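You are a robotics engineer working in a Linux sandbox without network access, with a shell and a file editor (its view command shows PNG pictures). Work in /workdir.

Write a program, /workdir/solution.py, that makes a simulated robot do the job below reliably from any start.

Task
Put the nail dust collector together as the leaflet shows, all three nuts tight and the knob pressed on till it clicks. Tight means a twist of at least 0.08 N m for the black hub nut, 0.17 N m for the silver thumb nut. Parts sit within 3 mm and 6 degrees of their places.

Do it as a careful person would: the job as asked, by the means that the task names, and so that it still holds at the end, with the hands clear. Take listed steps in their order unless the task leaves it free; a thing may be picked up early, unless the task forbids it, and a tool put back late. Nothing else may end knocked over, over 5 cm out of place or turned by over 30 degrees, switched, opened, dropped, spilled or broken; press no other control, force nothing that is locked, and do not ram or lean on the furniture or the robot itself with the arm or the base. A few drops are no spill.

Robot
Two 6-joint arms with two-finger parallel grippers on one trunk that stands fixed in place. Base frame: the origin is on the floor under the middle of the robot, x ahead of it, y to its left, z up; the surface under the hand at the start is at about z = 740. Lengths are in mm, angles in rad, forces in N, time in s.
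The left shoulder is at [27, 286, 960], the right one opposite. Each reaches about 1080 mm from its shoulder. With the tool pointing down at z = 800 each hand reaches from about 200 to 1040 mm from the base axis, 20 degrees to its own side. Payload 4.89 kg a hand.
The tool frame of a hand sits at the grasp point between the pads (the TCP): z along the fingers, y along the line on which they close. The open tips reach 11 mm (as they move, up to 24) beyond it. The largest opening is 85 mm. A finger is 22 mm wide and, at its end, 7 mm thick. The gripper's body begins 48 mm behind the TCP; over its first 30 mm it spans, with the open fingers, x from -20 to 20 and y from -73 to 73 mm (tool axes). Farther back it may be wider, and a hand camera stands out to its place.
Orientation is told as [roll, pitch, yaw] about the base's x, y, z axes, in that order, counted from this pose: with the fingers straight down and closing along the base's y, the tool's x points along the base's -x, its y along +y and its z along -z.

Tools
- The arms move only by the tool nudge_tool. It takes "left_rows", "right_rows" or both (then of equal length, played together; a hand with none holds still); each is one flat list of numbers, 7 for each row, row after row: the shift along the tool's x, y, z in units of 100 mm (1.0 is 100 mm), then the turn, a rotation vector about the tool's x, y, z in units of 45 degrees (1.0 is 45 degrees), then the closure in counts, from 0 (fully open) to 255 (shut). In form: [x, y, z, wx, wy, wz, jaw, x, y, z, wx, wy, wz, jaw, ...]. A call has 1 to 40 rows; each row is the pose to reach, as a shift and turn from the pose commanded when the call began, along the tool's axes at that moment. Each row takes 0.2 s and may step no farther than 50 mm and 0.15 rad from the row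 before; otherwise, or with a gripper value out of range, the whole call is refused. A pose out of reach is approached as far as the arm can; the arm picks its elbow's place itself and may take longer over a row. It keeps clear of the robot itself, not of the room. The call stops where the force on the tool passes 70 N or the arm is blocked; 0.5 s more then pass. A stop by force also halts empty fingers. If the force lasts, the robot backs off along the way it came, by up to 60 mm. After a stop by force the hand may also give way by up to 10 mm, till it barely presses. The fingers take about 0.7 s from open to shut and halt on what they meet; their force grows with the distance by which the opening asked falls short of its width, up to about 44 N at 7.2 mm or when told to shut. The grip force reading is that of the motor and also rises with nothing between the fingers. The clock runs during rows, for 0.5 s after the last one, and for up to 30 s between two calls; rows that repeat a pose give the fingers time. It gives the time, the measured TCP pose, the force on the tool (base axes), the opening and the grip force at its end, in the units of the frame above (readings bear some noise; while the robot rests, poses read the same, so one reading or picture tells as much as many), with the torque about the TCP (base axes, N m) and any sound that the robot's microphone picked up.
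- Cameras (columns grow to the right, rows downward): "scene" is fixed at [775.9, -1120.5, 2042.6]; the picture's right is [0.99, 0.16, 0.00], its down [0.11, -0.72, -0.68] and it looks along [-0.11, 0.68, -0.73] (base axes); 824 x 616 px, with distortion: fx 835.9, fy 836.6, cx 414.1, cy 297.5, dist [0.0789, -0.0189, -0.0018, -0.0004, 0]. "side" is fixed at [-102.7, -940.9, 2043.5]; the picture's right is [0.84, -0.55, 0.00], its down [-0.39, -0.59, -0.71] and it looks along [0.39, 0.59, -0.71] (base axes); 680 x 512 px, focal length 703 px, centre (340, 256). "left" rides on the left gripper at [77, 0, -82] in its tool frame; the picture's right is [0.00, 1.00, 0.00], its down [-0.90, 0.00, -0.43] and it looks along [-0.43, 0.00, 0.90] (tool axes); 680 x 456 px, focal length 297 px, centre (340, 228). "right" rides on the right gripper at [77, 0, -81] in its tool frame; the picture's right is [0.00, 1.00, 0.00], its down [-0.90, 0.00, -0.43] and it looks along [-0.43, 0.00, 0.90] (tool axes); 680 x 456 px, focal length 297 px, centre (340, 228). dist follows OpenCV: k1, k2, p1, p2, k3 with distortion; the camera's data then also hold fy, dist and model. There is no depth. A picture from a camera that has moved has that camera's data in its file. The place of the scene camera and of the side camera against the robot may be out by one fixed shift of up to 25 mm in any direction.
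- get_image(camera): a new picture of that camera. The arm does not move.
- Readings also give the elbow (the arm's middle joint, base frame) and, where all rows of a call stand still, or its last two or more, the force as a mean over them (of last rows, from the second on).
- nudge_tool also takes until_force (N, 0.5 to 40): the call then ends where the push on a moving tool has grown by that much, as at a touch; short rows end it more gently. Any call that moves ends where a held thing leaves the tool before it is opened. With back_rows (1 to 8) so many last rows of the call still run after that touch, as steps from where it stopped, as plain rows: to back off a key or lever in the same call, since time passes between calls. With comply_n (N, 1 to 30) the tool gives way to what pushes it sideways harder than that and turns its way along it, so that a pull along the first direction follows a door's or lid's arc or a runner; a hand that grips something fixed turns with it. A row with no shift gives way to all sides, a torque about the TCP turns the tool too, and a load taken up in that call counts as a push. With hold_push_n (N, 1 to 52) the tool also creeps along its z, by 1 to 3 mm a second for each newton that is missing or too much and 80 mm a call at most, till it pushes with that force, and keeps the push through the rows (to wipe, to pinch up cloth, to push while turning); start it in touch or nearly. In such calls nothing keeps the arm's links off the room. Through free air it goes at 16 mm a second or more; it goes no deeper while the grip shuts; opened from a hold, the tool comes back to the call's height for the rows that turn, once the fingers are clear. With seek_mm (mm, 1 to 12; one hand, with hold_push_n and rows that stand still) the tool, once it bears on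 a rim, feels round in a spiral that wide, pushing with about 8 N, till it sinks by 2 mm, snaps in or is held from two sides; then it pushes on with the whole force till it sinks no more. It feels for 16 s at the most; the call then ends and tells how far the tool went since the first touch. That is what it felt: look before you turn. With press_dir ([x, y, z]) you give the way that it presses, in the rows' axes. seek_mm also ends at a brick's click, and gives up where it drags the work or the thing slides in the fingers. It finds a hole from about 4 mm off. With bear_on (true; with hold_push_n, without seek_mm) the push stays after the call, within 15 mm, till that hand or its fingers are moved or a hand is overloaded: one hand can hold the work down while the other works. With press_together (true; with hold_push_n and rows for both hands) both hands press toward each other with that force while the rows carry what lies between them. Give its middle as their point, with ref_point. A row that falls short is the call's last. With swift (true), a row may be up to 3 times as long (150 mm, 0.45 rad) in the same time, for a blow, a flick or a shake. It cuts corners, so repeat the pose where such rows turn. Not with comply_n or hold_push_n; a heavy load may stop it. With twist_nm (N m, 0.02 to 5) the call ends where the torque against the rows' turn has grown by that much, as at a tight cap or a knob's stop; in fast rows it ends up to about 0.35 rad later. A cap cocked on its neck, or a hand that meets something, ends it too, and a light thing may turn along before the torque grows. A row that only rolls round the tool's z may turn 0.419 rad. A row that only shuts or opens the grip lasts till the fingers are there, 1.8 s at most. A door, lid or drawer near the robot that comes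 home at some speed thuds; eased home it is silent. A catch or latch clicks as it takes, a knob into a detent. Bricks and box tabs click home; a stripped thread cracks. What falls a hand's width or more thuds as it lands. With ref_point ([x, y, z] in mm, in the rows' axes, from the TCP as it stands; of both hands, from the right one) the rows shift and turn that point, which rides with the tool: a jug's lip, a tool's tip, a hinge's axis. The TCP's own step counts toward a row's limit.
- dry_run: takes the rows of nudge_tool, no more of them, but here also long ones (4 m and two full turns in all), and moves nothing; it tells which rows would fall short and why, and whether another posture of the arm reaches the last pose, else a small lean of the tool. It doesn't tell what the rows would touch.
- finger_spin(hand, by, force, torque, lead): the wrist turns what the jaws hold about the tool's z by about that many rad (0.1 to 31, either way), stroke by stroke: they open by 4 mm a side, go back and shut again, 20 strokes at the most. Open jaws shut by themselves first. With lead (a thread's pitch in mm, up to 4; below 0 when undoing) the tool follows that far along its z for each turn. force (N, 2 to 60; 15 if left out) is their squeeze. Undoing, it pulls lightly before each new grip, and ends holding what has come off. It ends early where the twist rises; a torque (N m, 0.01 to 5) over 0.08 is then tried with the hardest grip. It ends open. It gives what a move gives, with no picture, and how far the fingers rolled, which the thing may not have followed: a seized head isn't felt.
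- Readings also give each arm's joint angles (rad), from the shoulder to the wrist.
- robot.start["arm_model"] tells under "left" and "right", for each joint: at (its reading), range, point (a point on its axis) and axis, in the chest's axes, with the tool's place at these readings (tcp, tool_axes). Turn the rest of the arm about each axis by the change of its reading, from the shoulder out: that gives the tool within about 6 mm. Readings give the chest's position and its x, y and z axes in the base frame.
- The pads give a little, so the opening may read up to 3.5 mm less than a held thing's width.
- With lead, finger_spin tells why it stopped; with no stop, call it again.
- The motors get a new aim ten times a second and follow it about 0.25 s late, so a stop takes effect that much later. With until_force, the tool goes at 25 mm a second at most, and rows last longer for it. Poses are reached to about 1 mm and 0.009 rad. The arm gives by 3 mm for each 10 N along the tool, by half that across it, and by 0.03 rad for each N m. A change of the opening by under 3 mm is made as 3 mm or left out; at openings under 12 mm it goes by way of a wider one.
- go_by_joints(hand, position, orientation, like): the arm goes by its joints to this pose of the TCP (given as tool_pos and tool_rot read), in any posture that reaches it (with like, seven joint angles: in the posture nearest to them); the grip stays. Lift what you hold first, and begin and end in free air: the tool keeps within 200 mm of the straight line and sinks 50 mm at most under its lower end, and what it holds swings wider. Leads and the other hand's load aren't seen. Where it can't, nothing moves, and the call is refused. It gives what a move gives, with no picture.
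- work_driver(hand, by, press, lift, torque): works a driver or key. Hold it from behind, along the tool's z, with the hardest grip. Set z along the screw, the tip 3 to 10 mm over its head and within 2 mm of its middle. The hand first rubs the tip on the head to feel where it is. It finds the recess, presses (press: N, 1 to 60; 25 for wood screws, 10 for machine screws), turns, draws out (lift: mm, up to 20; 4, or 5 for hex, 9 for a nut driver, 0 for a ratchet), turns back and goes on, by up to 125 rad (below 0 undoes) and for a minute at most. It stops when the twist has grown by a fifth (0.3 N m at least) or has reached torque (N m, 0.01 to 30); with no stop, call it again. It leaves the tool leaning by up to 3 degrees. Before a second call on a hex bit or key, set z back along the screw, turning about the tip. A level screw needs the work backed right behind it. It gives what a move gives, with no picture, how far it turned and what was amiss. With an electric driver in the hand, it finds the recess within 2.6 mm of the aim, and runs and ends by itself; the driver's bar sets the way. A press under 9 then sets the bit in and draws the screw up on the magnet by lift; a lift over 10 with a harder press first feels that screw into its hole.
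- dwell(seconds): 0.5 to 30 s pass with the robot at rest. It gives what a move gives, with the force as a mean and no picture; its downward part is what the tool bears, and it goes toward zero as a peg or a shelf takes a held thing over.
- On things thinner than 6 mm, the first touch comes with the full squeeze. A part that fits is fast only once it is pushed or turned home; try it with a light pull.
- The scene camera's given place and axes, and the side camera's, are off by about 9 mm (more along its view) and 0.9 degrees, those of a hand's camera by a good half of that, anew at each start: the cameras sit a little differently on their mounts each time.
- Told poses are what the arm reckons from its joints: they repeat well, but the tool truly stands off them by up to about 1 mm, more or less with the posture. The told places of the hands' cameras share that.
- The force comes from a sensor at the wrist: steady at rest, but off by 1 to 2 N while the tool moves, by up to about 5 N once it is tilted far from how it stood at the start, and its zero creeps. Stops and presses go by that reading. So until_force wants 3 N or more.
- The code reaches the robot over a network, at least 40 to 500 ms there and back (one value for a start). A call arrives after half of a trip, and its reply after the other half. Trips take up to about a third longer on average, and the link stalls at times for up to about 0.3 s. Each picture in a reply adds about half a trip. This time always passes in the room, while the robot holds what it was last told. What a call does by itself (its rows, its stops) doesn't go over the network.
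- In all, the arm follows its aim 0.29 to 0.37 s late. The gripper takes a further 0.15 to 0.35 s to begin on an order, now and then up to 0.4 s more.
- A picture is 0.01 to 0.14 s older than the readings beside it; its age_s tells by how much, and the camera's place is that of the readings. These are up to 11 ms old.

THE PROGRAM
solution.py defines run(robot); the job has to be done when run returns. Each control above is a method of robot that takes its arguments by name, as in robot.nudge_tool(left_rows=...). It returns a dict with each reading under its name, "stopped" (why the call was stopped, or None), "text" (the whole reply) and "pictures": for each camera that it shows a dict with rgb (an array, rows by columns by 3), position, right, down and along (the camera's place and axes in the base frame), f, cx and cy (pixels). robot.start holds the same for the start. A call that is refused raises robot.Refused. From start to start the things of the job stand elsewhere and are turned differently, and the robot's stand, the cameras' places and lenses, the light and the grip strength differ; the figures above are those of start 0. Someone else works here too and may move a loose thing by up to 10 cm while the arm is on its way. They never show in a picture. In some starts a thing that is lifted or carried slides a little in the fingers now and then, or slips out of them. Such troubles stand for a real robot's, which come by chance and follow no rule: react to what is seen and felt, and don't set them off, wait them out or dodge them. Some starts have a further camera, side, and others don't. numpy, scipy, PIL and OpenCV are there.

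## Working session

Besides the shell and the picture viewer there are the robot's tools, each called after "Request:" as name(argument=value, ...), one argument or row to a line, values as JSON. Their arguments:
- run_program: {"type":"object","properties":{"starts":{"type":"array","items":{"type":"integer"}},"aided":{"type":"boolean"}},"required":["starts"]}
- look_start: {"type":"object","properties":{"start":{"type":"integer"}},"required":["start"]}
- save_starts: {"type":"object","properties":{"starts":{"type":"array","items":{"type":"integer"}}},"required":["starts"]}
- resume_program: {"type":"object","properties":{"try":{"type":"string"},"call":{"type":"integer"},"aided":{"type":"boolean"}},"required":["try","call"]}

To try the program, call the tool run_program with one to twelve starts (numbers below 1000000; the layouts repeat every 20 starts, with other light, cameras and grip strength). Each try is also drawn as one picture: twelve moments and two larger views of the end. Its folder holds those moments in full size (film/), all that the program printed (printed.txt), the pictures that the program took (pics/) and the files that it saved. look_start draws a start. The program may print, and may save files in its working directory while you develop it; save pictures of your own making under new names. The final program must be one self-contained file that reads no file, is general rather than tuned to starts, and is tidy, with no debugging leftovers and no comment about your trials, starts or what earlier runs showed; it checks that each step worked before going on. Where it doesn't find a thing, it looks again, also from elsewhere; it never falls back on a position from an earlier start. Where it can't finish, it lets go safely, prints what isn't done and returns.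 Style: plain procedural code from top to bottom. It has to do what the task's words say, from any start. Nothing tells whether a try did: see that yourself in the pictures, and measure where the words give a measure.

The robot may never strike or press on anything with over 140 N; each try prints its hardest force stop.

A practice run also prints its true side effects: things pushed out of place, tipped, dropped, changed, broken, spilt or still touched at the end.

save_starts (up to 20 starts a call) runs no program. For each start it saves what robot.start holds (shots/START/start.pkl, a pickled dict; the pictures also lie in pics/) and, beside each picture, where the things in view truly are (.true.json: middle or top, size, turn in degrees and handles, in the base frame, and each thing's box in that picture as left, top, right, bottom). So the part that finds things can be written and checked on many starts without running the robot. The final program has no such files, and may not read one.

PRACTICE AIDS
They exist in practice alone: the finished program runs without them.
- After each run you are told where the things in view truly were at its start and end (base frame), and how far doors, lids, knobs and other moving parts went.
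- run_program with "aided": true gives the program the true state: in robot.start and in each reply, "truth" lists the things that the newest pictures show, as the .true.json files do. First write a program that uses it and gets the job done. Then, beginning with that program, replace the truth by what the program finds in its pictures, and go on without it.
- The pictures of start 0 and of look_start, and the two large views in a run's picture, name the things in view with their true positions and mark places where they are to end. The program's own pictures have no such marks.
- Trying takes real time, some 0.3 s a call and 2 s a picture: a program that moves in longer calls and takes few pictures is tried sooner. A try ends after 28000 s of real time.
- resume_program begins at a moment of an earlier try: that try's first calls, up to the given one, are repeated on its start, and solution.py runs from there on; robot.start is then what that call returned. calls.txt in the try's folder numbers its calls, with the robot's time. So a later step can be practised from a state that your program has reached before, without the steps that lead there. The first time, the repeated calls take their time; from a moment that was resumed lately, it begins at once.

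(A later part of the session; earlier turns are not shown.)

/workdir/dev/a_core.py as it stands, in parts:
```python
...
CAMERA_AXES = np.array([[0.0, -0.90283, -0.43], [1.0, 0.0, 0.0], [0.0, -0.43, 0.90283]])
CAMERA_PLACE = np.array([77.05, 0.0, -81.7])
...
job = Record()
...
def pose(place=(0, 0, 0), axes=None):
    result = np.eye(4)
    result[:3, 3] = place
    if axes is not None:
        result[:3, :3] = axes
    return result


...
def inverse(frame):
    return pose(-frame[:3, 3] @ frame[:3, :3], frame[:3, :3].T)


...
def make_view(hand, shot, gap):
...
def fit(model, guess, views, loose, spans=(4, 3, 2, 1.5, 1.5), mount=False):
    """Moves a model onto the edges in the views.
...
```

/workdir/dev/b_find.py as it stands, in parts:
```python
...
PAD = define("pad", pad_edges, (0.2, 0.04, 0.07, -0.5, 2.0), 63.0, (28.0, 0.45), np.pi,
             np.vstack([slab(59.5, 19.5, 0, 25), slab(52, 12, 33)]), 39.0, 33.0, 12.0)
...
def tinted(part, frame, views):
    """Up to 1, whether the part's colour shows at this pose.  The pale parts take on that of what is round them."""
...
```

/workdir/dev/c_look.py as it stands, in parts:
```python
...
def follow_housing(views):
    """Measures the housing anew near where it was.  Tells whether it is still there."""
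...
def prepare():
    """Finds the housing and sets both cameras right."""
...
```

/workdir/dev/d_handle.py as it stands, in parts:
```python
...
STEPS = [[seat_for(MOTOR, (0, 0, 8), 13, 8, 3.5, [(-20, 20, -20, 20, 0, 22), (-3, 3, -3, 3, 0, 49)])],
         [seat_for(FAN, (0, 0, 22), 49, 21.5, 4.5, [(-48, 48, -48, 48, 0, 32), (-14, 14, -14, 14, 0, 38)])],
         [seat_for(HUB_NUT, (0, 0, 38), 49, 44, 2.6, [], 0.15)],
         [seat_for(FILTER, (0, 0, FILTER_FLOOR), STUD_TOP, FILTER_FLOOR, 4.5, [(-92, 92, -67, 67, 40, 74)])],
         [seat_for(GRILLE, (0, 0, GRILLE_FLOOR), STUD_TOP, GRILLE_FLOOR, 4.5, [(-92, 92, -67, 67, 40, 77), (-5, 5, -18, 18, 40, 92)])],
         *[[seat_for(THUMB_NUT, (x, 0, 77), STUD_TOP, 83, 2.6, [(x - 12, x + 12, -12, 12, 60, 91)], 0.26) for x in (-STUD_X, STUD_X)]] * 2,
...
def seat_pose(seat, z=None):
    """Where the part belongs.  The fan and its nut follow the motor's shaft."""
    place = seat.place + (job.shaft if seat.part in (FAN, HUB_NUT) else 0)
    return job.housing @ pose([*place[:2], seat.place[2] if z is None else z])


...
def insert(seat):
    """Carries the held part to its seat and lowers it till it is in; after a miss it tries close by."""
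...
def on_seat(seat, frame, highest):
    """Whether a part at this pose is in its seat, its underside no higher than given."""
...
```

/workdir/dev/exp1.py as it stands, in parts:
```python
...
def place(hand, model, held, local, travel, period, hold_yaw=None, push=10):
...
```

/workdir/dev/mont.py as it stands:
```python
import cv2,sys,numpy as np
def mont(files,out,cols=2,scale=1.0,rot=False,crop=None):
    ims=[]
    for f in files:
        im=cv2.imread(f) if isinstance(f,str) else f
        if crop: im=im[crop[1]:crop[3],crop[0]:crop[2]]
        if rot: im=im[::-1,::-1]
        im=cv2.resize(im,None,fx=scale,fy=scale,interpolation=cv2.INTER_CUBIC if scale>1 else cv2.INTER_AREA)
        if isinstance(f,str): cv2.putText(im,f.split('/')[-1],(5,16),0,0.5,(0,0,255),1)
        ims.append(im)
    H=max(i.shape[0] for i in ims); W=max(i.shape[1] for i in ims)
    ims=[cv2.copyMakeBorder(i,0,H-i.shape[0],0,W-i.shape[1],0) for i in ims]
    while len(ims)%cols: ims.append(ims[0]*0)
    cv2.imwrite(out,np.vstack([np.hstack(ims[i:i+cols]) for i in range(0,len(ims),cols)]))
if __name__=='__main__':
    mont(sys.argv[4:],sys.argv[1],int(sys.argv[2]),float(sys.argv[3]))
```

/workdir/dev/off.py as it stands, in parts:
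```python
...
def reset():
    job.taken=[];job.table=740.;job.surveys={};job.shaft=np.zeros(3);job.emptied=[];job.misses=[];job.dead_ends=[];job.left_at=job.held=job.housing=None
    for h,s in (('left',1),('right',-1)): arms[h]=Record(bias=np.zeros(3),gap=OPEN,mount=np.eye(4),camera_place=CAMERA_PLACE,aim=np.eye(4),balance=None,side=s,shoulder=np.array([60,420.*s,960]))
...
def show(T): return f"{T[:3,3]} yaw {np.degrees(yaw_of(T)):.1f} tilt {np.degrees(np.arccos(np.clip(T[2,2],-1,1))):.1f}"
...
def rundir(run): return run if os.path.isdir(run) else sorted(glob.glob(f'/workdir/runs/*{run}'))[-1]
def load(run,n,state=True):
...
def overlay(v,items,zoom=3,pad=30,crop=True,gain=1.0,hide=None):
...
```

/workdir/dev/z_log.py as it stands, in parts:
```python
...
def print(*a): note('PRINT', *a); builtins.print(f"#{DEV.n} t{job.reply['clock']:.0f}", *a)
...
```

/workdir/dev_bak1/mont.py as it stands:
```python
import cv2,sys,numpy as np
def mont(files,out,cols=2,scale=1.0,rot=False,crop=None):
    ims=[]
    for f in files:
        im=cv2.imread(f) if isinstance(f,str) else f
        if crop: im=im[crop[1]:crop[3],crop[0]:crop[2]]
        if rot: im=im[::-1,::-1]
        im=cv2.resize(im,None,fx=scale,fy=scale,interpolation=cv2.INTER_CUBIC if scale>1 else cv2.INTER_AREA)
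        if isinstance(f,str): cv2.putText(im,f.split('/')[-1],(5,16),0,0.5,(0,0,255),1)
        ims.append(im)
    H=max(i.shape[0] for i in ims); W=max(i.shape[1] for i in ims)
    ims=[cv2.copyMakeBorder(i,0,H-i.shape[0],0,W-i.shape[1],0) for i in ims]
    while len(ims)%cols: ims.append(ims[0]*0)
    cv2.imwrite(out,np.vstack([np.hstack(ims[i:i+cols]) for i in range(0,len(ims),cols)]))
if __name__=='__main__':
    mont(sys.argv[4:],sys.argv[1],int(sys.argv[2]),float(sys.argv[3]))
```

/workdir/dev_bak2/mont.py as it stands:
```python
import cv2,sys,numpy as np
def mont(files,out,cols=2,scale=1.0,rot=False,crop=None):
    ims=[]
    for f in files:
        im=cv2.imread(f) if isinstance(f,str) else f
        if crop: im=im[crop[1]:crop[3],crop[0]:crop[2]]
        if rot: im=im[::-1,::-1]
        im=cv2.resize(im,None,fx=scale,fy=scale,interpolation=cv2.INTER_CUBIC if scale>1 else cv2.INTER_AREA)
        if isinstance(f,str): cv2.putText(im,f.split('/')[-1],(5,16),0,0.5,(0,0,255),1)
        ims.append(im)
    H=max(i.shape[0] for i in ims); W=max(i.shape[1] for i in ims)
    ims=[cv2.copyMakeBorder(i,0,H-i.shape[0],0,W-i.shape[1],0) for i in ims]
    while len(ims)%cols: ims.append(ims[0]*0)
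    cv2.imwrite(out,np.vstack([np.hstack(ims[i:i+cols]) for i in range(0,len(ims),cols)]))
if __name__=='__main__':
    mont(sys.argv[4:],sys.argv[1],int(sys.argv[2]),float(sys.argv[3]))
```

```bash
cd /workdir; cat dev/off.py; cat dev/v.py; cat dev/zz_drop.py; cat dev/cases.py; cat dev/t18.py
```

```text
import pickle,json,sys,glob,time,os,re
for f in sorted(glob.glob('/workdir/dev/[a-y]_*.py')): exec(compile(open(f).read(),f,'exec'))
sys.path.insert(0,'/workdir/dev')
from mont import mont
np.set_printoptions(precision=2, suppress=True, linewidth=220, legacy='1.25')
cv2.setNumThreads(1)
PARTS={p.name:p for p in (HOUSING,MOTOR,FAN,HUB_NUT,FILTER,GRILLE,THUMB_NUT,KNOB,PAD)}
NAMES={'collector housing':HOUSING,'fan motor':MOTOR,'fan wheel':FAN,'black hub nut':HUB_NUT,'pleated filter':FILTER,'grille':GRILLE,'silver thumb nut':THUMB_NUT,'speed knob':KNOB,'wrist pad':PAD}
def reset():
    job.taken=[];job.table=740.;job.surveys={};job.shaft=np.zeros(3);job.emptied=[];job.misses=[];job.dead_ends=[];job.left_at=job.held=job.housing=None
    for h,s in (('left',1),('right',-1)): arms[h]=Record(bias=np.zeros(3),gap=OPEN,mount=np.eye(4),camera_place=CAMERA_PLACE,aim=np.eye(4),balance=None,side=s,shoulder=np.array([60,420.*s,960]))
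reset()
def show(T): return f"{T[:3,3]} yaw {np.degrees(yaw_of(T)):.1f} tilt {np.degrees(np.arccos(np.clip(T[2,2],-1,1))):.1f}"
def trace(what,T,s): print(what,show(T),f'{s:.2f}')
def rundir(run): return run if os.path.isdir(run) else sorted(glob.glob(f'/workdir/runs/*{run}'))[-1]
def load(run,n,state=True):
    d=pickle.load(open(f'{rundir(run)}/v{n:03d}.pkl','rb'))
    if state:
        reset()
        for h,a in d['arms'].items(): vars(arms[h]).update(a)
        j=dict(d.get('job') or dict(fitted=d['fitted']))
        j['taken']=[min((x for st in STEPS for x in st if x.part.name==n_),key=lambda x:apart(x.place,p)) for n_,p in j.get('taken',[])]; j['surveys']={}
        if j.get('held'): j['held']=Record(**dict(j['held'],part=PARTS[j['held']['part']]))
        vars(job).update(j)
    shot=dict(d['shot'],rgb=cv2.imdecode(d['shot']['rgb'],1)[:,:,::-1])
    v=make_view(d['hand'],shot,d['gap']); v.raw=shot['rgb']; v.d=d; v.n=n; return v
def overlay(v,items,zoom=3,pad=30,crop=True,gain=1.0,hide=None):
    im=cv2.resize(np.clip(v.raw[:,:,::-1]*gain,0,255).astype(np.uint8),None,fx=zoom,fy=zoom,interpolation=cv2.INTER_CUBIC); allp=[]
    for model,T in items:
        pts,px,nr,sh=seen_edges(model,T,v)
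        if len(px)<2: continue
        o,c=find_edges(v,px,nr,sh,2)
        for p,oo,cc in zip(px,o,c):
            q=(p+.5)*zoom-.5; cv2.circle(im,(int(q[0]*16),int(q[1]*16)),int(16*max(1,zoom/3)),(0,255,0) if abs(oo)<.9 and cc>4 else (0,0,255),-1,16,4)
        allp.append(px)
    if crop and allp:
        a=np.vstack(allp); lo=np.maximum(a.min(0)-pad,0)*zoom; hi=(a.max(0)+pad)*zoom
        im=im[int(lo[1]):int(hi[1]),int(lo[0]):int(hi[0])]
    return np.ascontiguousarray(im[::-1,::-1])
def logviews(run):
    out=[];tag='survey';k=0
    for l in open(f'{rundir(run)}/log.txt'):
        if l.startswith('CLOSE'): tag=l.strip()[6:];k=0
        elif l.startswith('calib'): tag='calib'
        elif ' look ' in l:
            n=int(l.split()[0][1:]); out.append((n,tag,k)); k+=1
    return out
# v.py run n1 n2 ... [-z zoom] [-c x y z] : raw views, optionally cropped round a base-frame point
import sys
exec(open('/workdir/dev/off.py').read())
a=sys.argv[1:]; run=a.pop(0); zoom=1;c=None;r=60;cols=3
if '-z' in a: i=a.index('-z'); zoom=float(a[i+1]); del a[i:i+2]
if '-r' in a: i=a.index('-r'); r=int(a[i+1]); del a[i:i+2]
if '-k' in a: i=a.index('-k'); cols=int(a[i+1]); del a[i:i+2]
if '-c' in a: i=a.index('-c'); c=np.array(a[i+1:i+4],float); del a[i:i+4]
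ims=[]
for n in a:
    v=load(run,int(n)); im=np.ascontiguousarray(v.raw[:,:,::-1])
    if c is not None:
        p=project(v,c).astype(int); im=cv2.copyMakeBorder(im,r,r,r,r,cv2.BORDER_CONSTANT); p=np.clip(p,0,[679,455]); im=im[p[1]:p[1]+2*r,p[0]:p[0]+2*r]
    im=cv2.resize(im,None,fx=zoom,fy=zoom,interpolation=cv2.INTER_CUBIC)[::-1,::-1].copy()
    cv2.putText(im,str(n),(4,16),0,.5,(0,255,255),1); ims.append(im)
mont(ims,'/workdir/dev/m1.png',cols,1)


# ---- practice only: let parts fall on the way, to exercise the recovery
import re
START = int(re.findall(r'\d+', os.getcwd())[-1]); MODE = START // 1000
note('cwd', os.getcwd(), 'mode', MODE)
RNG = np.random.default_rng(START)
PLAN = {1: ([0, 1, 2], {'motor': 2, 'fan': 2, 'hub nut': 3}), 2: ([3, 4, 5, 6], {'filter': 1, 'grille': 2, 'thumb nut': 3}),
        3: ([7, 8], {'knob': 2, 'pad': 2}), 4: ([7, 8], {'knob': 1, 'pad': 1})}[MODE]
STEPS = [STEPS[i] for i in PLAN[0]]; DROPS = PLAN[1]; DEV.cap = 680
_hover = hover
def hover(seat, z, step):
    held = job.held; hand = held.hand
    if DROPS.get(held.part.name, 0) > 0 and z > 100:
        DROPS[held.part.name] -= 1
        if MODE == 4:
            half = held.part.width / 2 + 2
            sides = [((0, OUTLINE[3] + half), 0), ((0, OUTLINE[2] - half), 0), ((OUTLINE[0] - half, -30), np.pi / 2), ((OUTLINE[1] + half, -30), np.pi / 2)]
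            (x, y), a = min(sides, key=lambda q: apply(job.housing, (*q[0], 0))[0])
            T = min((job.housing @ flat((x, y, 0), a + k) @ inverse(held.seat) for k in (0, np.pi)), key=lambda T: abs(yaw_of(T)))
            travel(hand, at_height(T, carrying_height()), step=25)
            lower(hand, job.table + RIM + 3 + tip_depth(held.width))
            note('DROP by the wall'); job.left_at = tool_pose(hand) @ held.seat
            set_gap(hand, held.width + 10); set_gap(hand, SHUT)
            raise Slipped
        path = leg(arms[hand].aim, placing_pose(seat, held.seat, z), step, 0.135)
        k = int(RNG.integers(0, len(path) + 1)); n = min(len(path), k + 3)
        start, rows = arms[hand].aim, []
        for i, T in enumerate((path + path[-1:] * 3)[:k + 3]):
            c = inverse(start) @ T; arms[hand].aim = T
            rows += [*(c[:3, 3] / 100), *(turn_of(c) / (np.pi / 4)), counts(SHUT if i < k else held.part.width + 12)]
        note('DROP', k, 'of', len(path))
        send('nudge_tool', **{f'{hand}_rows': [round(float(x), 6) for x in rows]})
        reset_aim(hand); set_gap(hand, SHUT)
        raise Slipped
    return _hover(seat, z, step)
def screw(hand, seat, height): note('no screwing')
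_confirm = confirm
def confirm(hand, seat):
    if seat.torque: seat = Record(**dict(vars(seat), place=np.array([*seat.place[:2], seat.rest])))
    return _confirm(hand, seat)
# builds the list of looks at fallen parts, with the truth
exec(open('/workdir/dev/off.py').read())
out=[]
for d in sorted(glob.glob('/workdir/runs/0*_start*')):
    if int(os.path.basename(d)[:3])<9 or not os.path.exists(d+'/log.txt'): continue
    part=None;armed=False;looks=[];L=open(d+'/log.txt').read().split('\n')
    for i,l in enumerate(L):
        if l.startswith('STEP'): part=' '.join(l.split()[1:-1])
        if l.startswith('PRINT') and 'slipped' in l:
            ns=[];
            for m in L[i+1:]:
                if ' look ' in m: ns.append(int(m.split()[0][1:]))
                if m.startswith(('PRINT','grip')) or len(ns)>=7: break
            if len(ns)<3: continue
            P=[pickle.load(open(f'{d}/v{n:03d}.pkl','rb')) for n in ns]; last=P[0]['job']['left_at']
            tr=[t for p in P for t in (p['truth'] or []) if NAMES.get(t['name']) is PARTS[part]]
            if not tr: print('no truth',d,ns); continue
            if part=='thumb nut':
                n0=max(int(m.split()[0][1:]) for m in L[:i] if ' look ' in m); before=[t['centre'] for t in pickle.load(open(f'{d}/v{n0:03d}.pkl','rb'))['truth'] if t['name']=='silver thumb nut']
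                tr=[t for t in tr if all(np.linalg.norm(np.subtract(t['centre'],b))>3 for b in before)] or tr
            t=min(tr,key=lambda t:apart(t['centre'],last[:3,3]))
            out.append(dict(run=os.path.basename(d),ns=ns,part=part,last=last,centre=np.array(t['centre']),yaw=t['yaw'],tilt=t['tilt']))
            print(len(out)-1,out[-1]['run'],ns,part,last[:3,3].round(),t['centre'],t['yaw'],t['tilt'])
pickle.dump(out,open('/workdir/dev/cases.pkl','wb'))
exec(open('/workdir/dev/off.py').read())
C=pickle.load(open('/workdir/dev/cases.pkl','rb'))
a=sys.argv[1:]; verbose='-v' in a; a=[x for x in a if x!='-v']
if not verbose: trace=lambda *a:None
ids=eval(a[0]) if a else range(len(C))
def centre(part,T):
    h=part.hull; return apply(T,(0,0,(h[:,2].max()+h[:,2].min())/2))
for i in ids:
    c=C[i]; part=PARTS[c['part']]; V=[load(c['run'],n) for n in c['ns'][:3]]; job.misses=[]; t=time.time()
    T,s=hunt(part,V,c['last']); e=np.linalg.norm(centre(part,T)-c['centre']); dt=np.degrees(tilt_of(T))-c['tilt']
    print('OK ' if e<4 and abs(dt)<10 else 'BAD',i,c['part'],c['centre'],c['tilt'],'=>',centre(part,T).round(),f"tilt {np.degrees(tilt_of(T)):.0f} merit {s:.2f} rest {resting(part,T):.2f} {time.time()-t:.0f}s",flush=True)
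    pickle.dump(T,open(f'/tmp/case{i}.pkl','wb'))
```

```bash
cd /workdir; P=runs/015_start208/pics; python3 - <<'E'
import sys; sys.path.insert(0,'dev')
from mont import mont
P='runs/015_start208/pics/'
ns=[406,408,410,412,414,416,419,421,423,427,435,437,439,442,444,446,448,450,452,457]
mont([P+f'{n}_right.png' for n in ns],'dev/m1.png',4,0.55,rot=True)
import glob
fs=[f for f in sorted(glob.glob(P+'*.png')) if int(f.split('/')[-1][:3])>457]
mont(fs,'dev/m2.png',5,0.45,rot=True)
E
```

```text
(no output)
```

View /workdir/dev/m1.png

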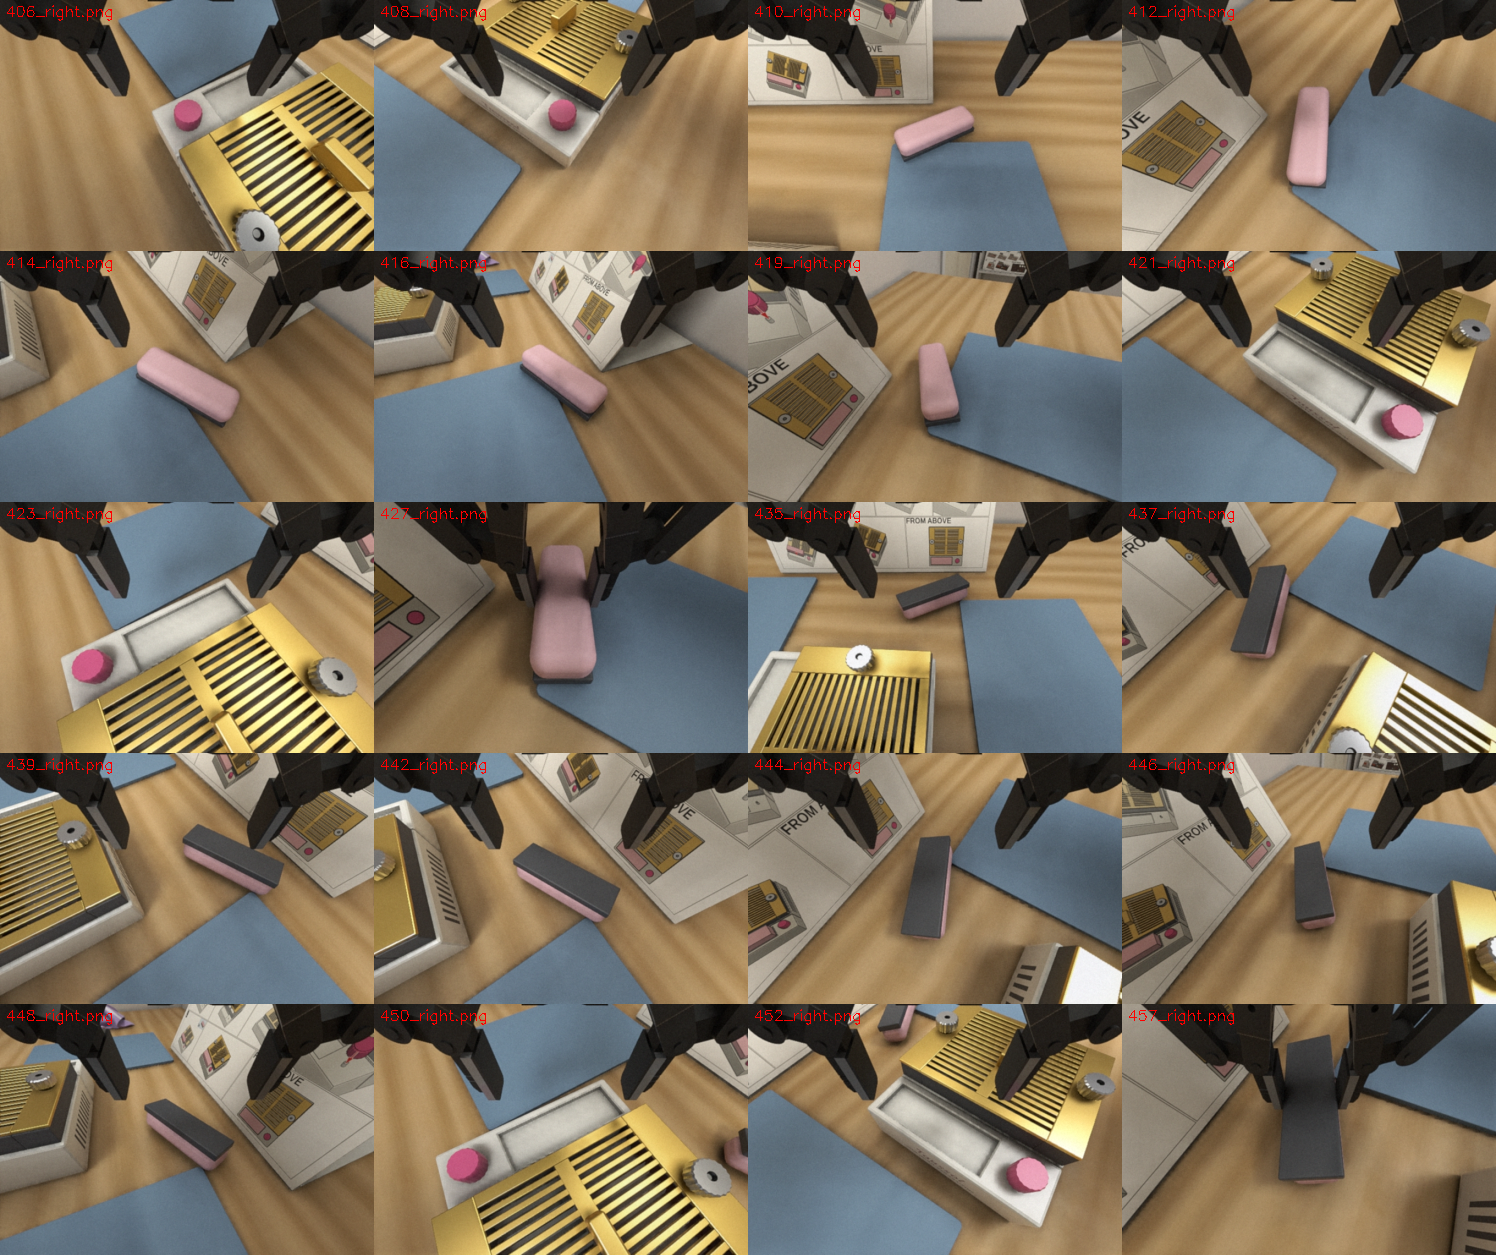

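View /workdir/dev/m2.png

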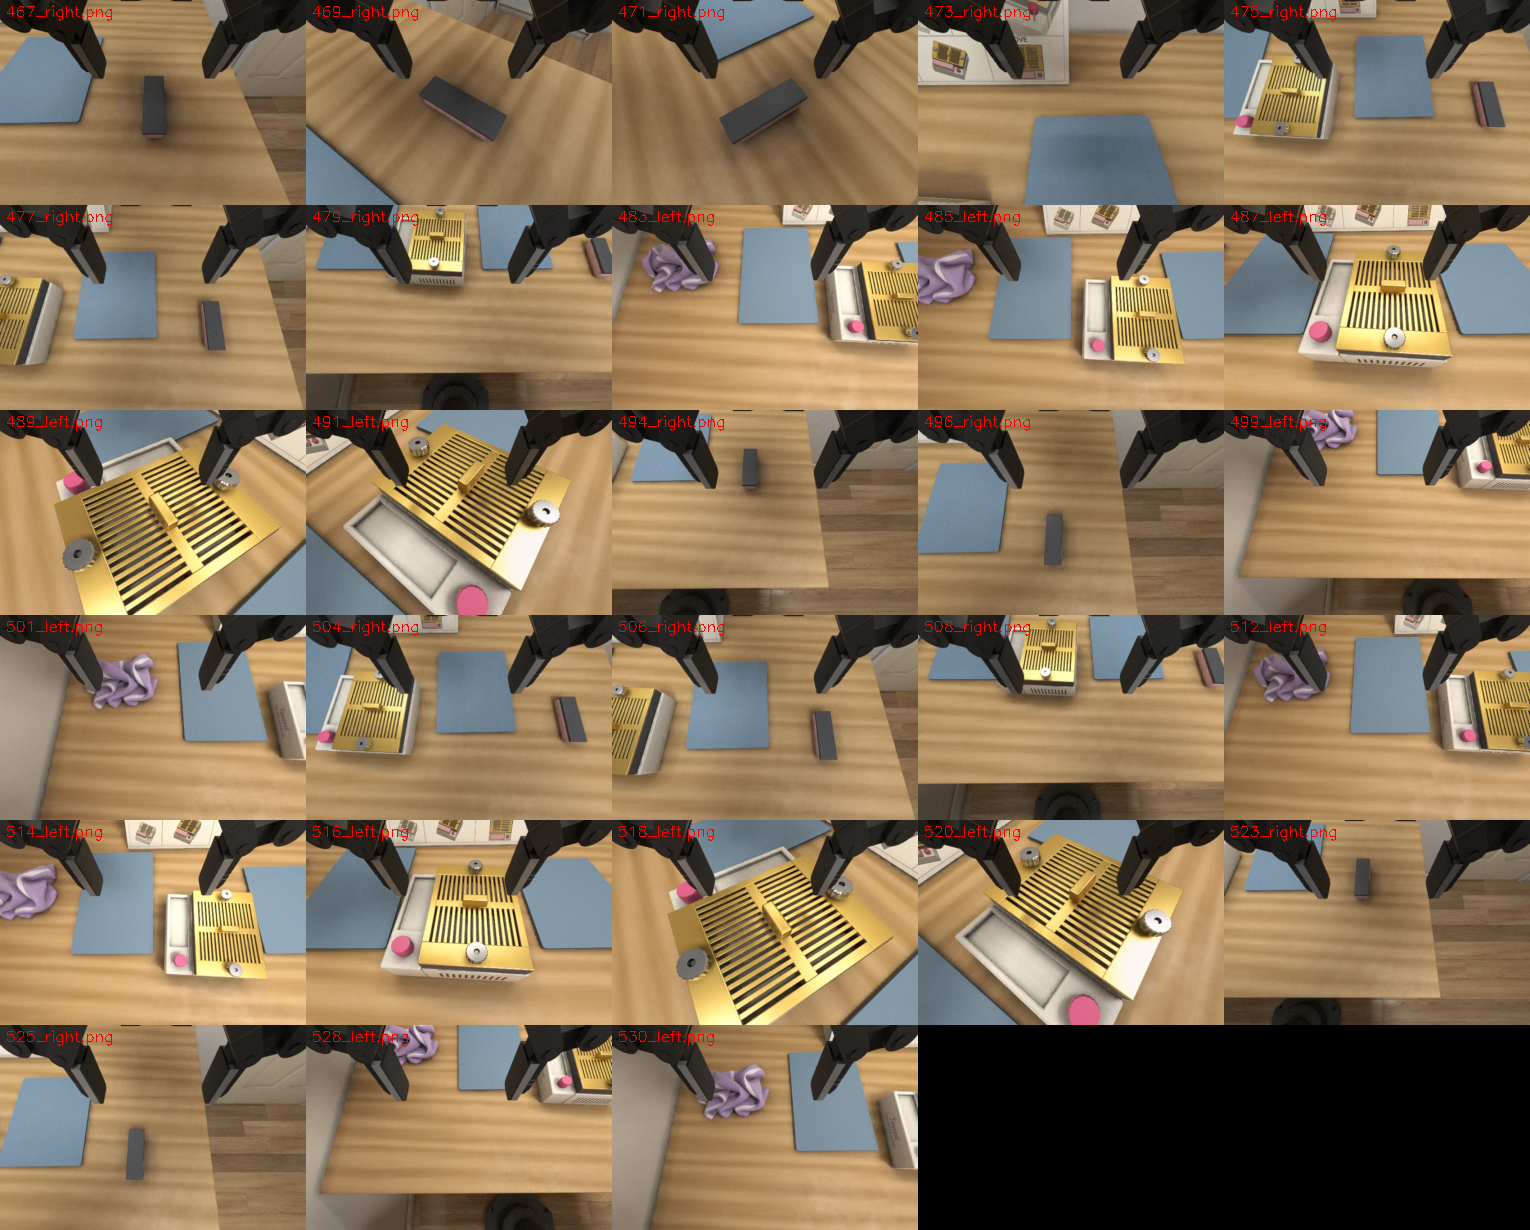

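```bash
cd /workdir; cat > dev/offcal.py <<'E'
# offline state for a run of the clean build: replays its first pictures through prepare()
exec(open('/workdir/dev/off.py').read())
def pic(run,n,gap=85.3):
    f=glob.glob(f'{rundir(run)}/pics/{n:03d}_[lr]*.png')[0]; hand=f.split('_')[-1][:-4]
    shot=json.load(open(f[:-4]+'.json')); shot['rgb']=cv2.imread(f)[:,:,::-1]
    v=make_view(hand,shot,gap); v.raw=shot['rgb']; v.n=n; return v
def picnums(run): return [int(os.path.basename(f)[:3]) for f in sorted(glob.glob(f'{rundir(run)}/pics/*_[lr]*.png')) if os.path.basename(f)[:3]!='000']
def offprepare(run):
    global look_from,call_on,told_pose
    reset(); ns=iter(picnums(run)); last=[]
    def look_from(hand,tool): last.append(pic(run,next(ns))); assert last[-1].hand==hand; return last[-1]
    def call_on(hand): pass
    def told_pose(hand): return last[-1].told@inverse(pose(CAMERA_PLACE,CAMERA_AXES))
    prepare()
E
cat > dev/t32.py <<'E'
exec(open('/workdir/dev/offcal.py').read())
for run,k in (('015_start204',None),('015_start206',None)):
    offprepare(run); ns=picnums(run); print(run,ns[-14:])
    job.taken=[st[0] for st in STEPS[:5]]+STEPS[5]+STEPS[7]; seat=STEPS[8][0]
    prs=[ns[-2:]] if '204' in run else [ns[-2:],ns[-9:-7],ns[-7:-5]]
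    ims=[]
    for pr in prs:
        views=[pic(run,n) for n in pr]
        job.taken.append(seat); print(follow_housing(views)); job.taken.pop()
        frame,support=fit(PAD.edges,seat_pose(seat),views,(3,3,3,1e-3,1e-3,.05),(5,4,3,2,1.5,1.5))
        print(pr,show(inverse(job.housing)@frame),support,tinted(PAD,frame,views),on_seat(seat,frame,seat.place[2]))
        ims+=[overlay(v,[(PAD.edges,frame)],3) for v in views]
    mont(ims,f'/workdir/dev/m{1 if "204" in run else 2}.png',2,1)
E
python3 dev/t32.py
```

```text
calibrated left [724.76 150.39 740.03] yaw -101.5 tilt 0.1 0.95
calibrated right [724.68 150.27 740.07] yaw -101.3 tilt 0.0 0.94
015_start204 [664, 666, 669, 671, 673, 678, 680, 682, 684, 686, 688, 690, 695, 697]
housing [724.06 150.42 742.47] yaw -101.7 tilt 0.0 0.78
housing alone [723.93 150.4  743.12] yaw -101.7 tilt 0.0 0.80
True
[695, 697] [-22.82 -99.16  52.56] yaw 0.1 tilt 0.0 0.6180397868156433 1.0 False
calibrated left [721.39 -37.93 739.71] yaw -84.6 tilt 0.0 0.93
calibrated right [721.22 -37.29 741.39] yaw -84.8 tilt 0.0 0.93
015_start206 [414, 418, 422, 425, 428, 431, 434, 437, 440, 443, 446, 449, 457, 459]
housing [720.66 -37.34 743.68] yaw -84.8 tilt 0.0 0.65
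housing alone [720.49 -36.79 743.88] yaw -84.8 tilt 0.0 0.68
True
[457, 459] [-25.07 -97.67  49.45] yaw -0.2 tilt 0.0 0.6344696283340454 1.0 True
housing [721.8  -37.74 741.35] yaw -84.8 tilt 0.0 0.64
housing alone [721.76 -37.86 741.39] yaw -84.7 tilt 0.0 0.58
True
[431, 434] [-26.69 -98.72  51.4 ] yaw 0.0 tilt 0.0 0.6075391173362732 1.0 False
housing [721.85 -37.84 741.54] yaw -84.7 tilt 0.0 0.53
housing alone [721.68 -37.78 741.58] yaw -84.7 tilt 0.0 0.45
True
[437, 440] [-25.03 -98.51  46.09] yaw -0.1 tilt 0.0 0.5459169149398804 1.0 True
```

View /workdir/dev/m1.png

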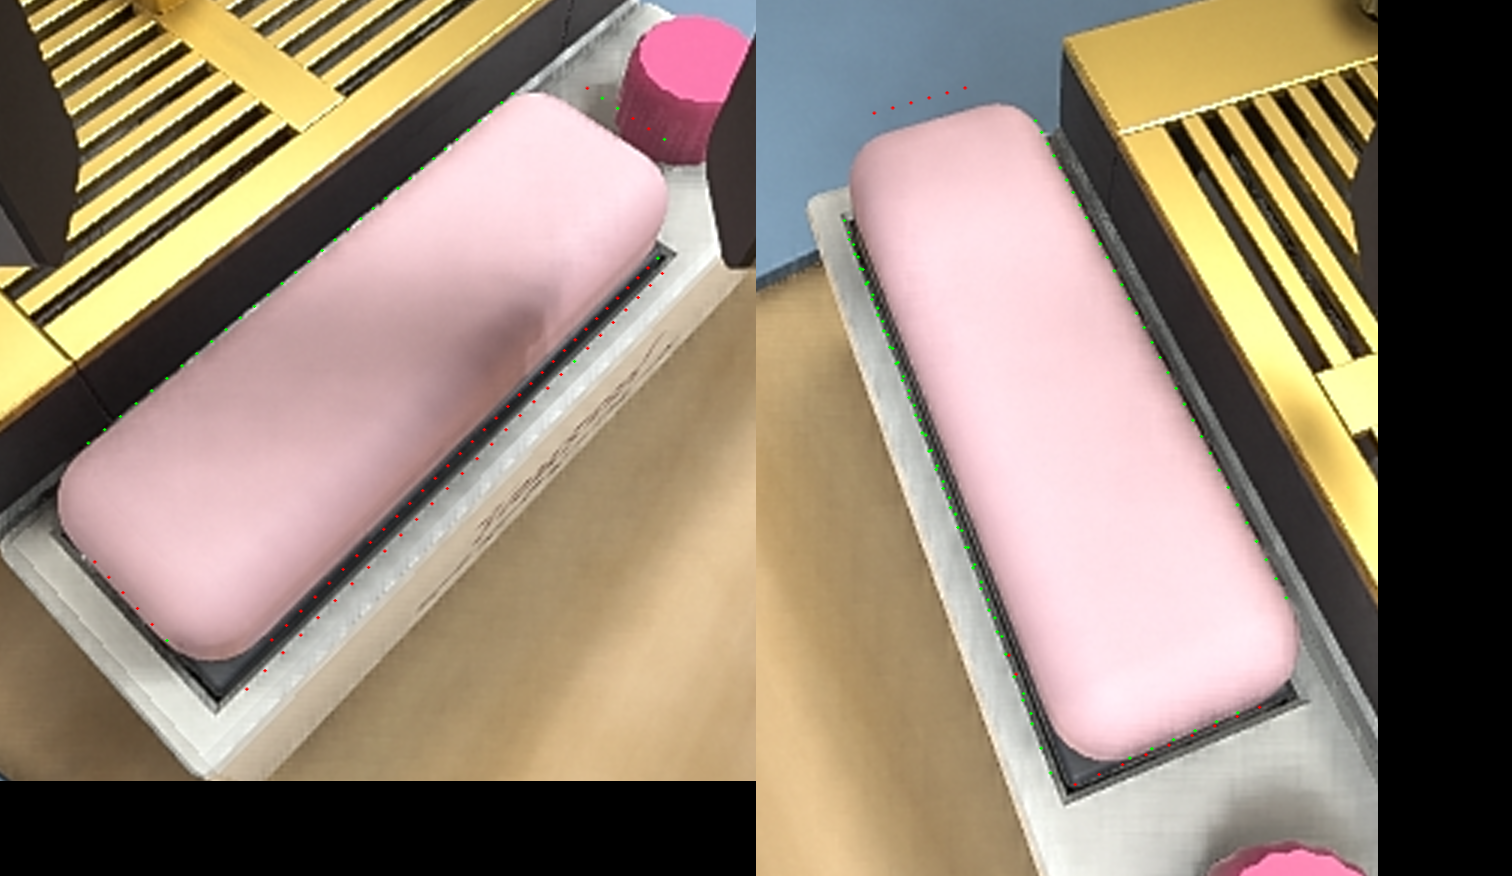

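View /workdir/dev/m2.png

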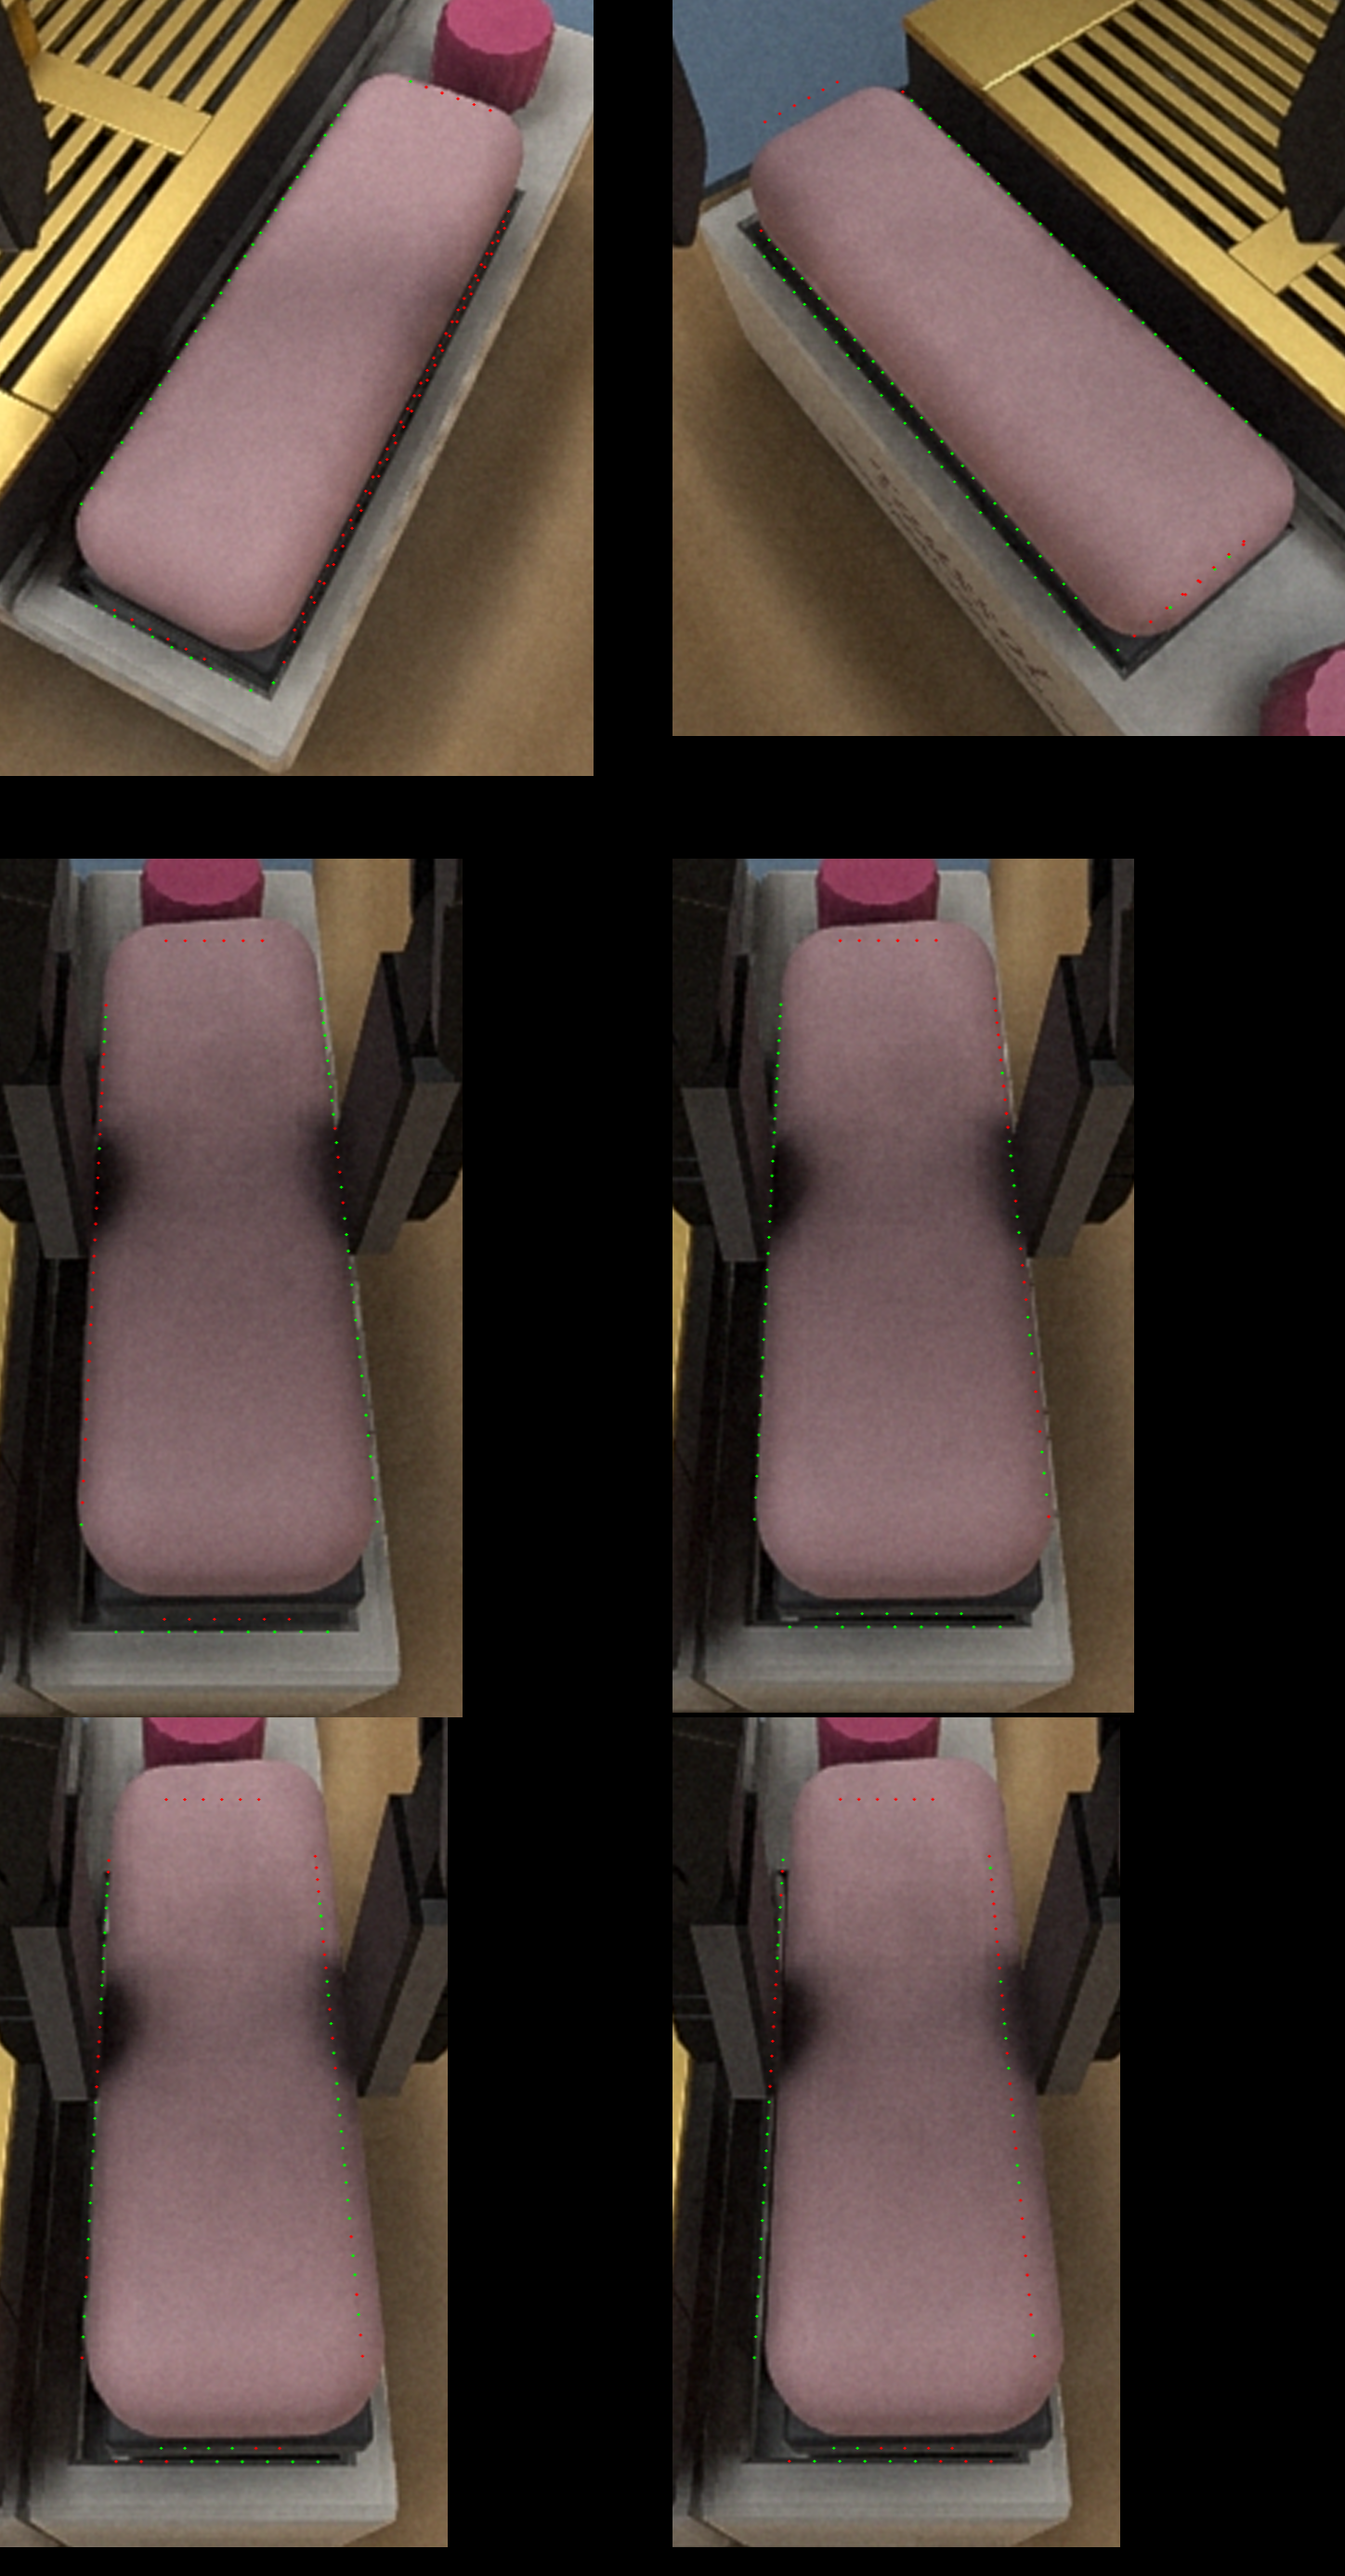

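```bash
cd /workdir; for d in runs/012_*; do echo $d $(awk '/^STEP pad/{p=1} p&&/^(housing|confirm|PRINT)/' $d/log.txt | tail -5 | grep -v Print | cut -c1-70 | tr '\n' '|' | sed 's/PRINT The dust.*//'); done; echo; for d in runs/012_*; do echo $d $(grep -E '^confirm' $d/log.txt | sed -E 's/.*\[ *([-0-9.]+) +([-0-9.]+) +([-0-9.]+) *\].* ([0-9.]+)$/\3(\4)/' | tr '\n' ' '); done; echo;  for d in runs/012_*; do echo $d $(grep -B2 -E '^confirm' $d/log.txt | grep '^housing \[' | sed -E 's/.*\[ *([-0-9.]+) +([-0-9.]+) +([-0-9.]+) *\].* ([0-9.]+)$/\3/' | tr '\n' ' '); done
```

```text
runs/012_start102 housing alone [644.69 79.14 740.7 ] yaw 163.5 tilt 0.0 0.58|confirm [-24.23 -97.87 46.53] yaw -0.6 tilt 0.0 0.82|PRINT pad: fitted|
runs/012_start104 housing alone [724.23 149.32 741.48] yaw -101.2 tilt 0.0 0.77|confirm [-24.16 -97.9 46.41] yaw -0.1 tilt 0.0 0.60|PRINT pad: fitted|
runs/012_start105 housing alone [634.93 88.96 740.49] yaw -10.6 tilt 0.0 0.64|confirm [-23.57 -97.78 46.86] yaw 0.2 tilt 0.0 0.81|PRINT pad: fitted|
runs/012_start106 housing alone [721.21 -37.66 743.62] yaw -85.0 tilt 0.0 0.67|confirm [-25.3 -97.83 47.84] yaw 0.2 tilt 0.0 0.64|PRINT pad: fitted|
runs/012_start107 housing alone [763.65 172.77 740.67] yaw -86.1 tilt 0.0 0.80|confirm [-24.75 -97.99 47.12] yaw -0.1 tilt 0.0 0.80|PRINT pad: fitted|
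runs/012_start108 housing alone [644.76 33.99 741.6 ] yaw 177.7 tilt 0.0 0.75|confirm [-24.43 -98.06 47.49] yaw -0.5 tilt 0.0 0.74|PRINT pad: fitted|
runs/012_start109 housing alone [655.6 -3.5 740.63] yaw 100.5 tilt 0.0 0.80|confirm [-24.06 -98.94 46.81] yaw 0.1 tilt 0.0 0.68|PRINT pad: fitted|
runs/012_start111 housing alone [626.12 37.04 740.96] yaw -93.5 tilt 0.0 0.76|confirm [-24.75 -97.9 47.41] yaw -0.1 tilt 0.0 0.82|PRINT pad: fitted|
runs/012_start112 housing alone [662.65 46.41 740.25] yaw 106.7 tilt 0.0 0.67|confirm [-24.47 -98.14 47.1 ] yaw 0.4 tilt 0.0 0.87|PRINT pad: fitted|
runs/012_start116 housing alone [619.43 156.15 742.76] yaw 80.4 tilt 0.0 0.77|confirm [-25.29 -98.52 45.91] yaw 0.6 tilt 0.0 0.59|PRINT pad: fitted|
runs/012_start118 housing alone [759.31 3.32 743.9 ] yaw -80.8 tilt 0.0 0.86|confirm [-25.42 -97.51 48.03] yaw 0.1 tilt 0.0 0.78|PRINT pad: fitted|
runs/012_start119 housing alone [597.26 -10.14 741.13] yaw 98.5 tilt 0.0 0.59|confirm [-24.18 -99.58 46.47] yaw 0.1 tilt 0.0 0.69|PRINT pad: fitted|

runs/012_start102 7.5(0.90) 21.65(0.81) 38.72(0.65) 55.15(0.67) 75.64(0.77) 76.84(0.77) 77.(0.82) 53.82(0.92) 46.53(0.82)
runs/012_start104 7.08(0.93) 21.16(0.70) 38.44(0.72) 55.01(0.69) 75.84(0.83) 76.99(0.78) 77.71(0.84) 53.99(0.96) 46.41(0.60)
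runs/012_start105 7.02(0.92) 22.08(0.59) 38.9(0.75) 55.13(0.54) 75.76(0.74) 77.16(0.76) 77.61(0.86) 54.12(0.95) 46.86(0.81)
runs/012_start106 6.11(0.86) 20.88(0.79) 38.61(0.68) 55.58(0.67) 76.17(0.82) 77.09(0.74) 77.14(0.75) 53.62(0.99) 47.84(0.64)
runs/012_start107 7.36(0.86) 21.72(0.68) 38.63(0.80) 54.69(0.65) 75.4(0.81) 77.91(0.74) 77.8(0.75) 54.56(0.84) 47.12(0.80)
runs/012_start108 8.13(0.87) 22.73(0.71) 39.4(0.83) 54.58(0.69) 74.76(0.77) 78.52(0.76) 78.26(0.77) 54.85(0.94) 47.49(0.74)
runs/012_start109 8.2(0.94) 21.98(0.76) 39.47(0.78) 54.67(0.71) 75.27(0.80) 77.82(0.83) 77.53(0.80) 54.51(1.00) 46.81(0.68)
runs/012_start111 8.5(0.86) 23.25(0.71) 39.27(0.82) 54.58(0.72) 75.06(0.78) 78.12(0.79) 78.28(0.74) 55.01(0.97) 47.41(0.82)
runs/012_start112 8.04(0.88) 22.95(0.80) 39.22(0.81) 54.33(0.64) 74.89(0.77) 77.88(0.74) 78.18(0.74) 54.98(0.98) 47.1(0.87)
runs/012_start116 8.06(0.92) 22.63(0.73) 39.42(0.79) 54.32(0.72) 74.85(0.86) 78.(0.78) 78.15(0.77) 53.75(0.94) 45.91(0.59)
runs/012_start118 8.28(0.91) 23.75(0.81) 39.92(0.84) 54.53(0.66) 74.93(0.84) 78.55(0.76) 78.49(0.75) 55.09(0.94) 48.03(0.78)
runs/012_start119 7.6(0.89) 22.29(0.77) 38.84(0.78) 54.4(0.60) 75.57(0.80) 77.44(0.81) 77.21(0.84) 54.31(1.00) 46.47(0.69)

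runs/012_start102 740.51 740.49 740.38 741.87 741.84 741.12 741.47 740.82 741.5
runs/012_start104 740.7 740.66 740.75 741.87 742.37 741.16 741.92 741.42 742.01
runs/012_start105 740.13 740.16 740.31 741.64 742.05 740.81 741.09 740.06 740.91
runs/012_start106 740.08 740.25 740.38 742.49 743.03 741.41 741.26 741.9 743.87
runs/012_start107 740.35 740.41 740.4 740.87 741.31 741.2 740.87 740.47 741.79
runs/012_start108 741.63 741.69 741.49 741.12 741.44 741.99 742.03 741.63 742.24
runs/012_start109 740.78 740.7 740.73 740.56 741.39 740.9 741.46 740.7 740.43
runs/012_start111 740.42 740.24 740.26 740.09 740.54 741.24 741.15 740.71 741.38
runs/012_start112 740.66 740.69 740.4 739.85 740.64 740.58 740.8 740.16 740.22
runs/012_start116 741.41 741.44 741.48 740.78 741.37 741.54 741.5 740.85 741.31
runs/012_start118 741.27 741.4 741.61 741.14 741.34 742. 742.15 741.62 744.26
runs/012_start119 739.99 740. 740.09 740.27 741.31 740.26 740.23 740.43 741.02
```

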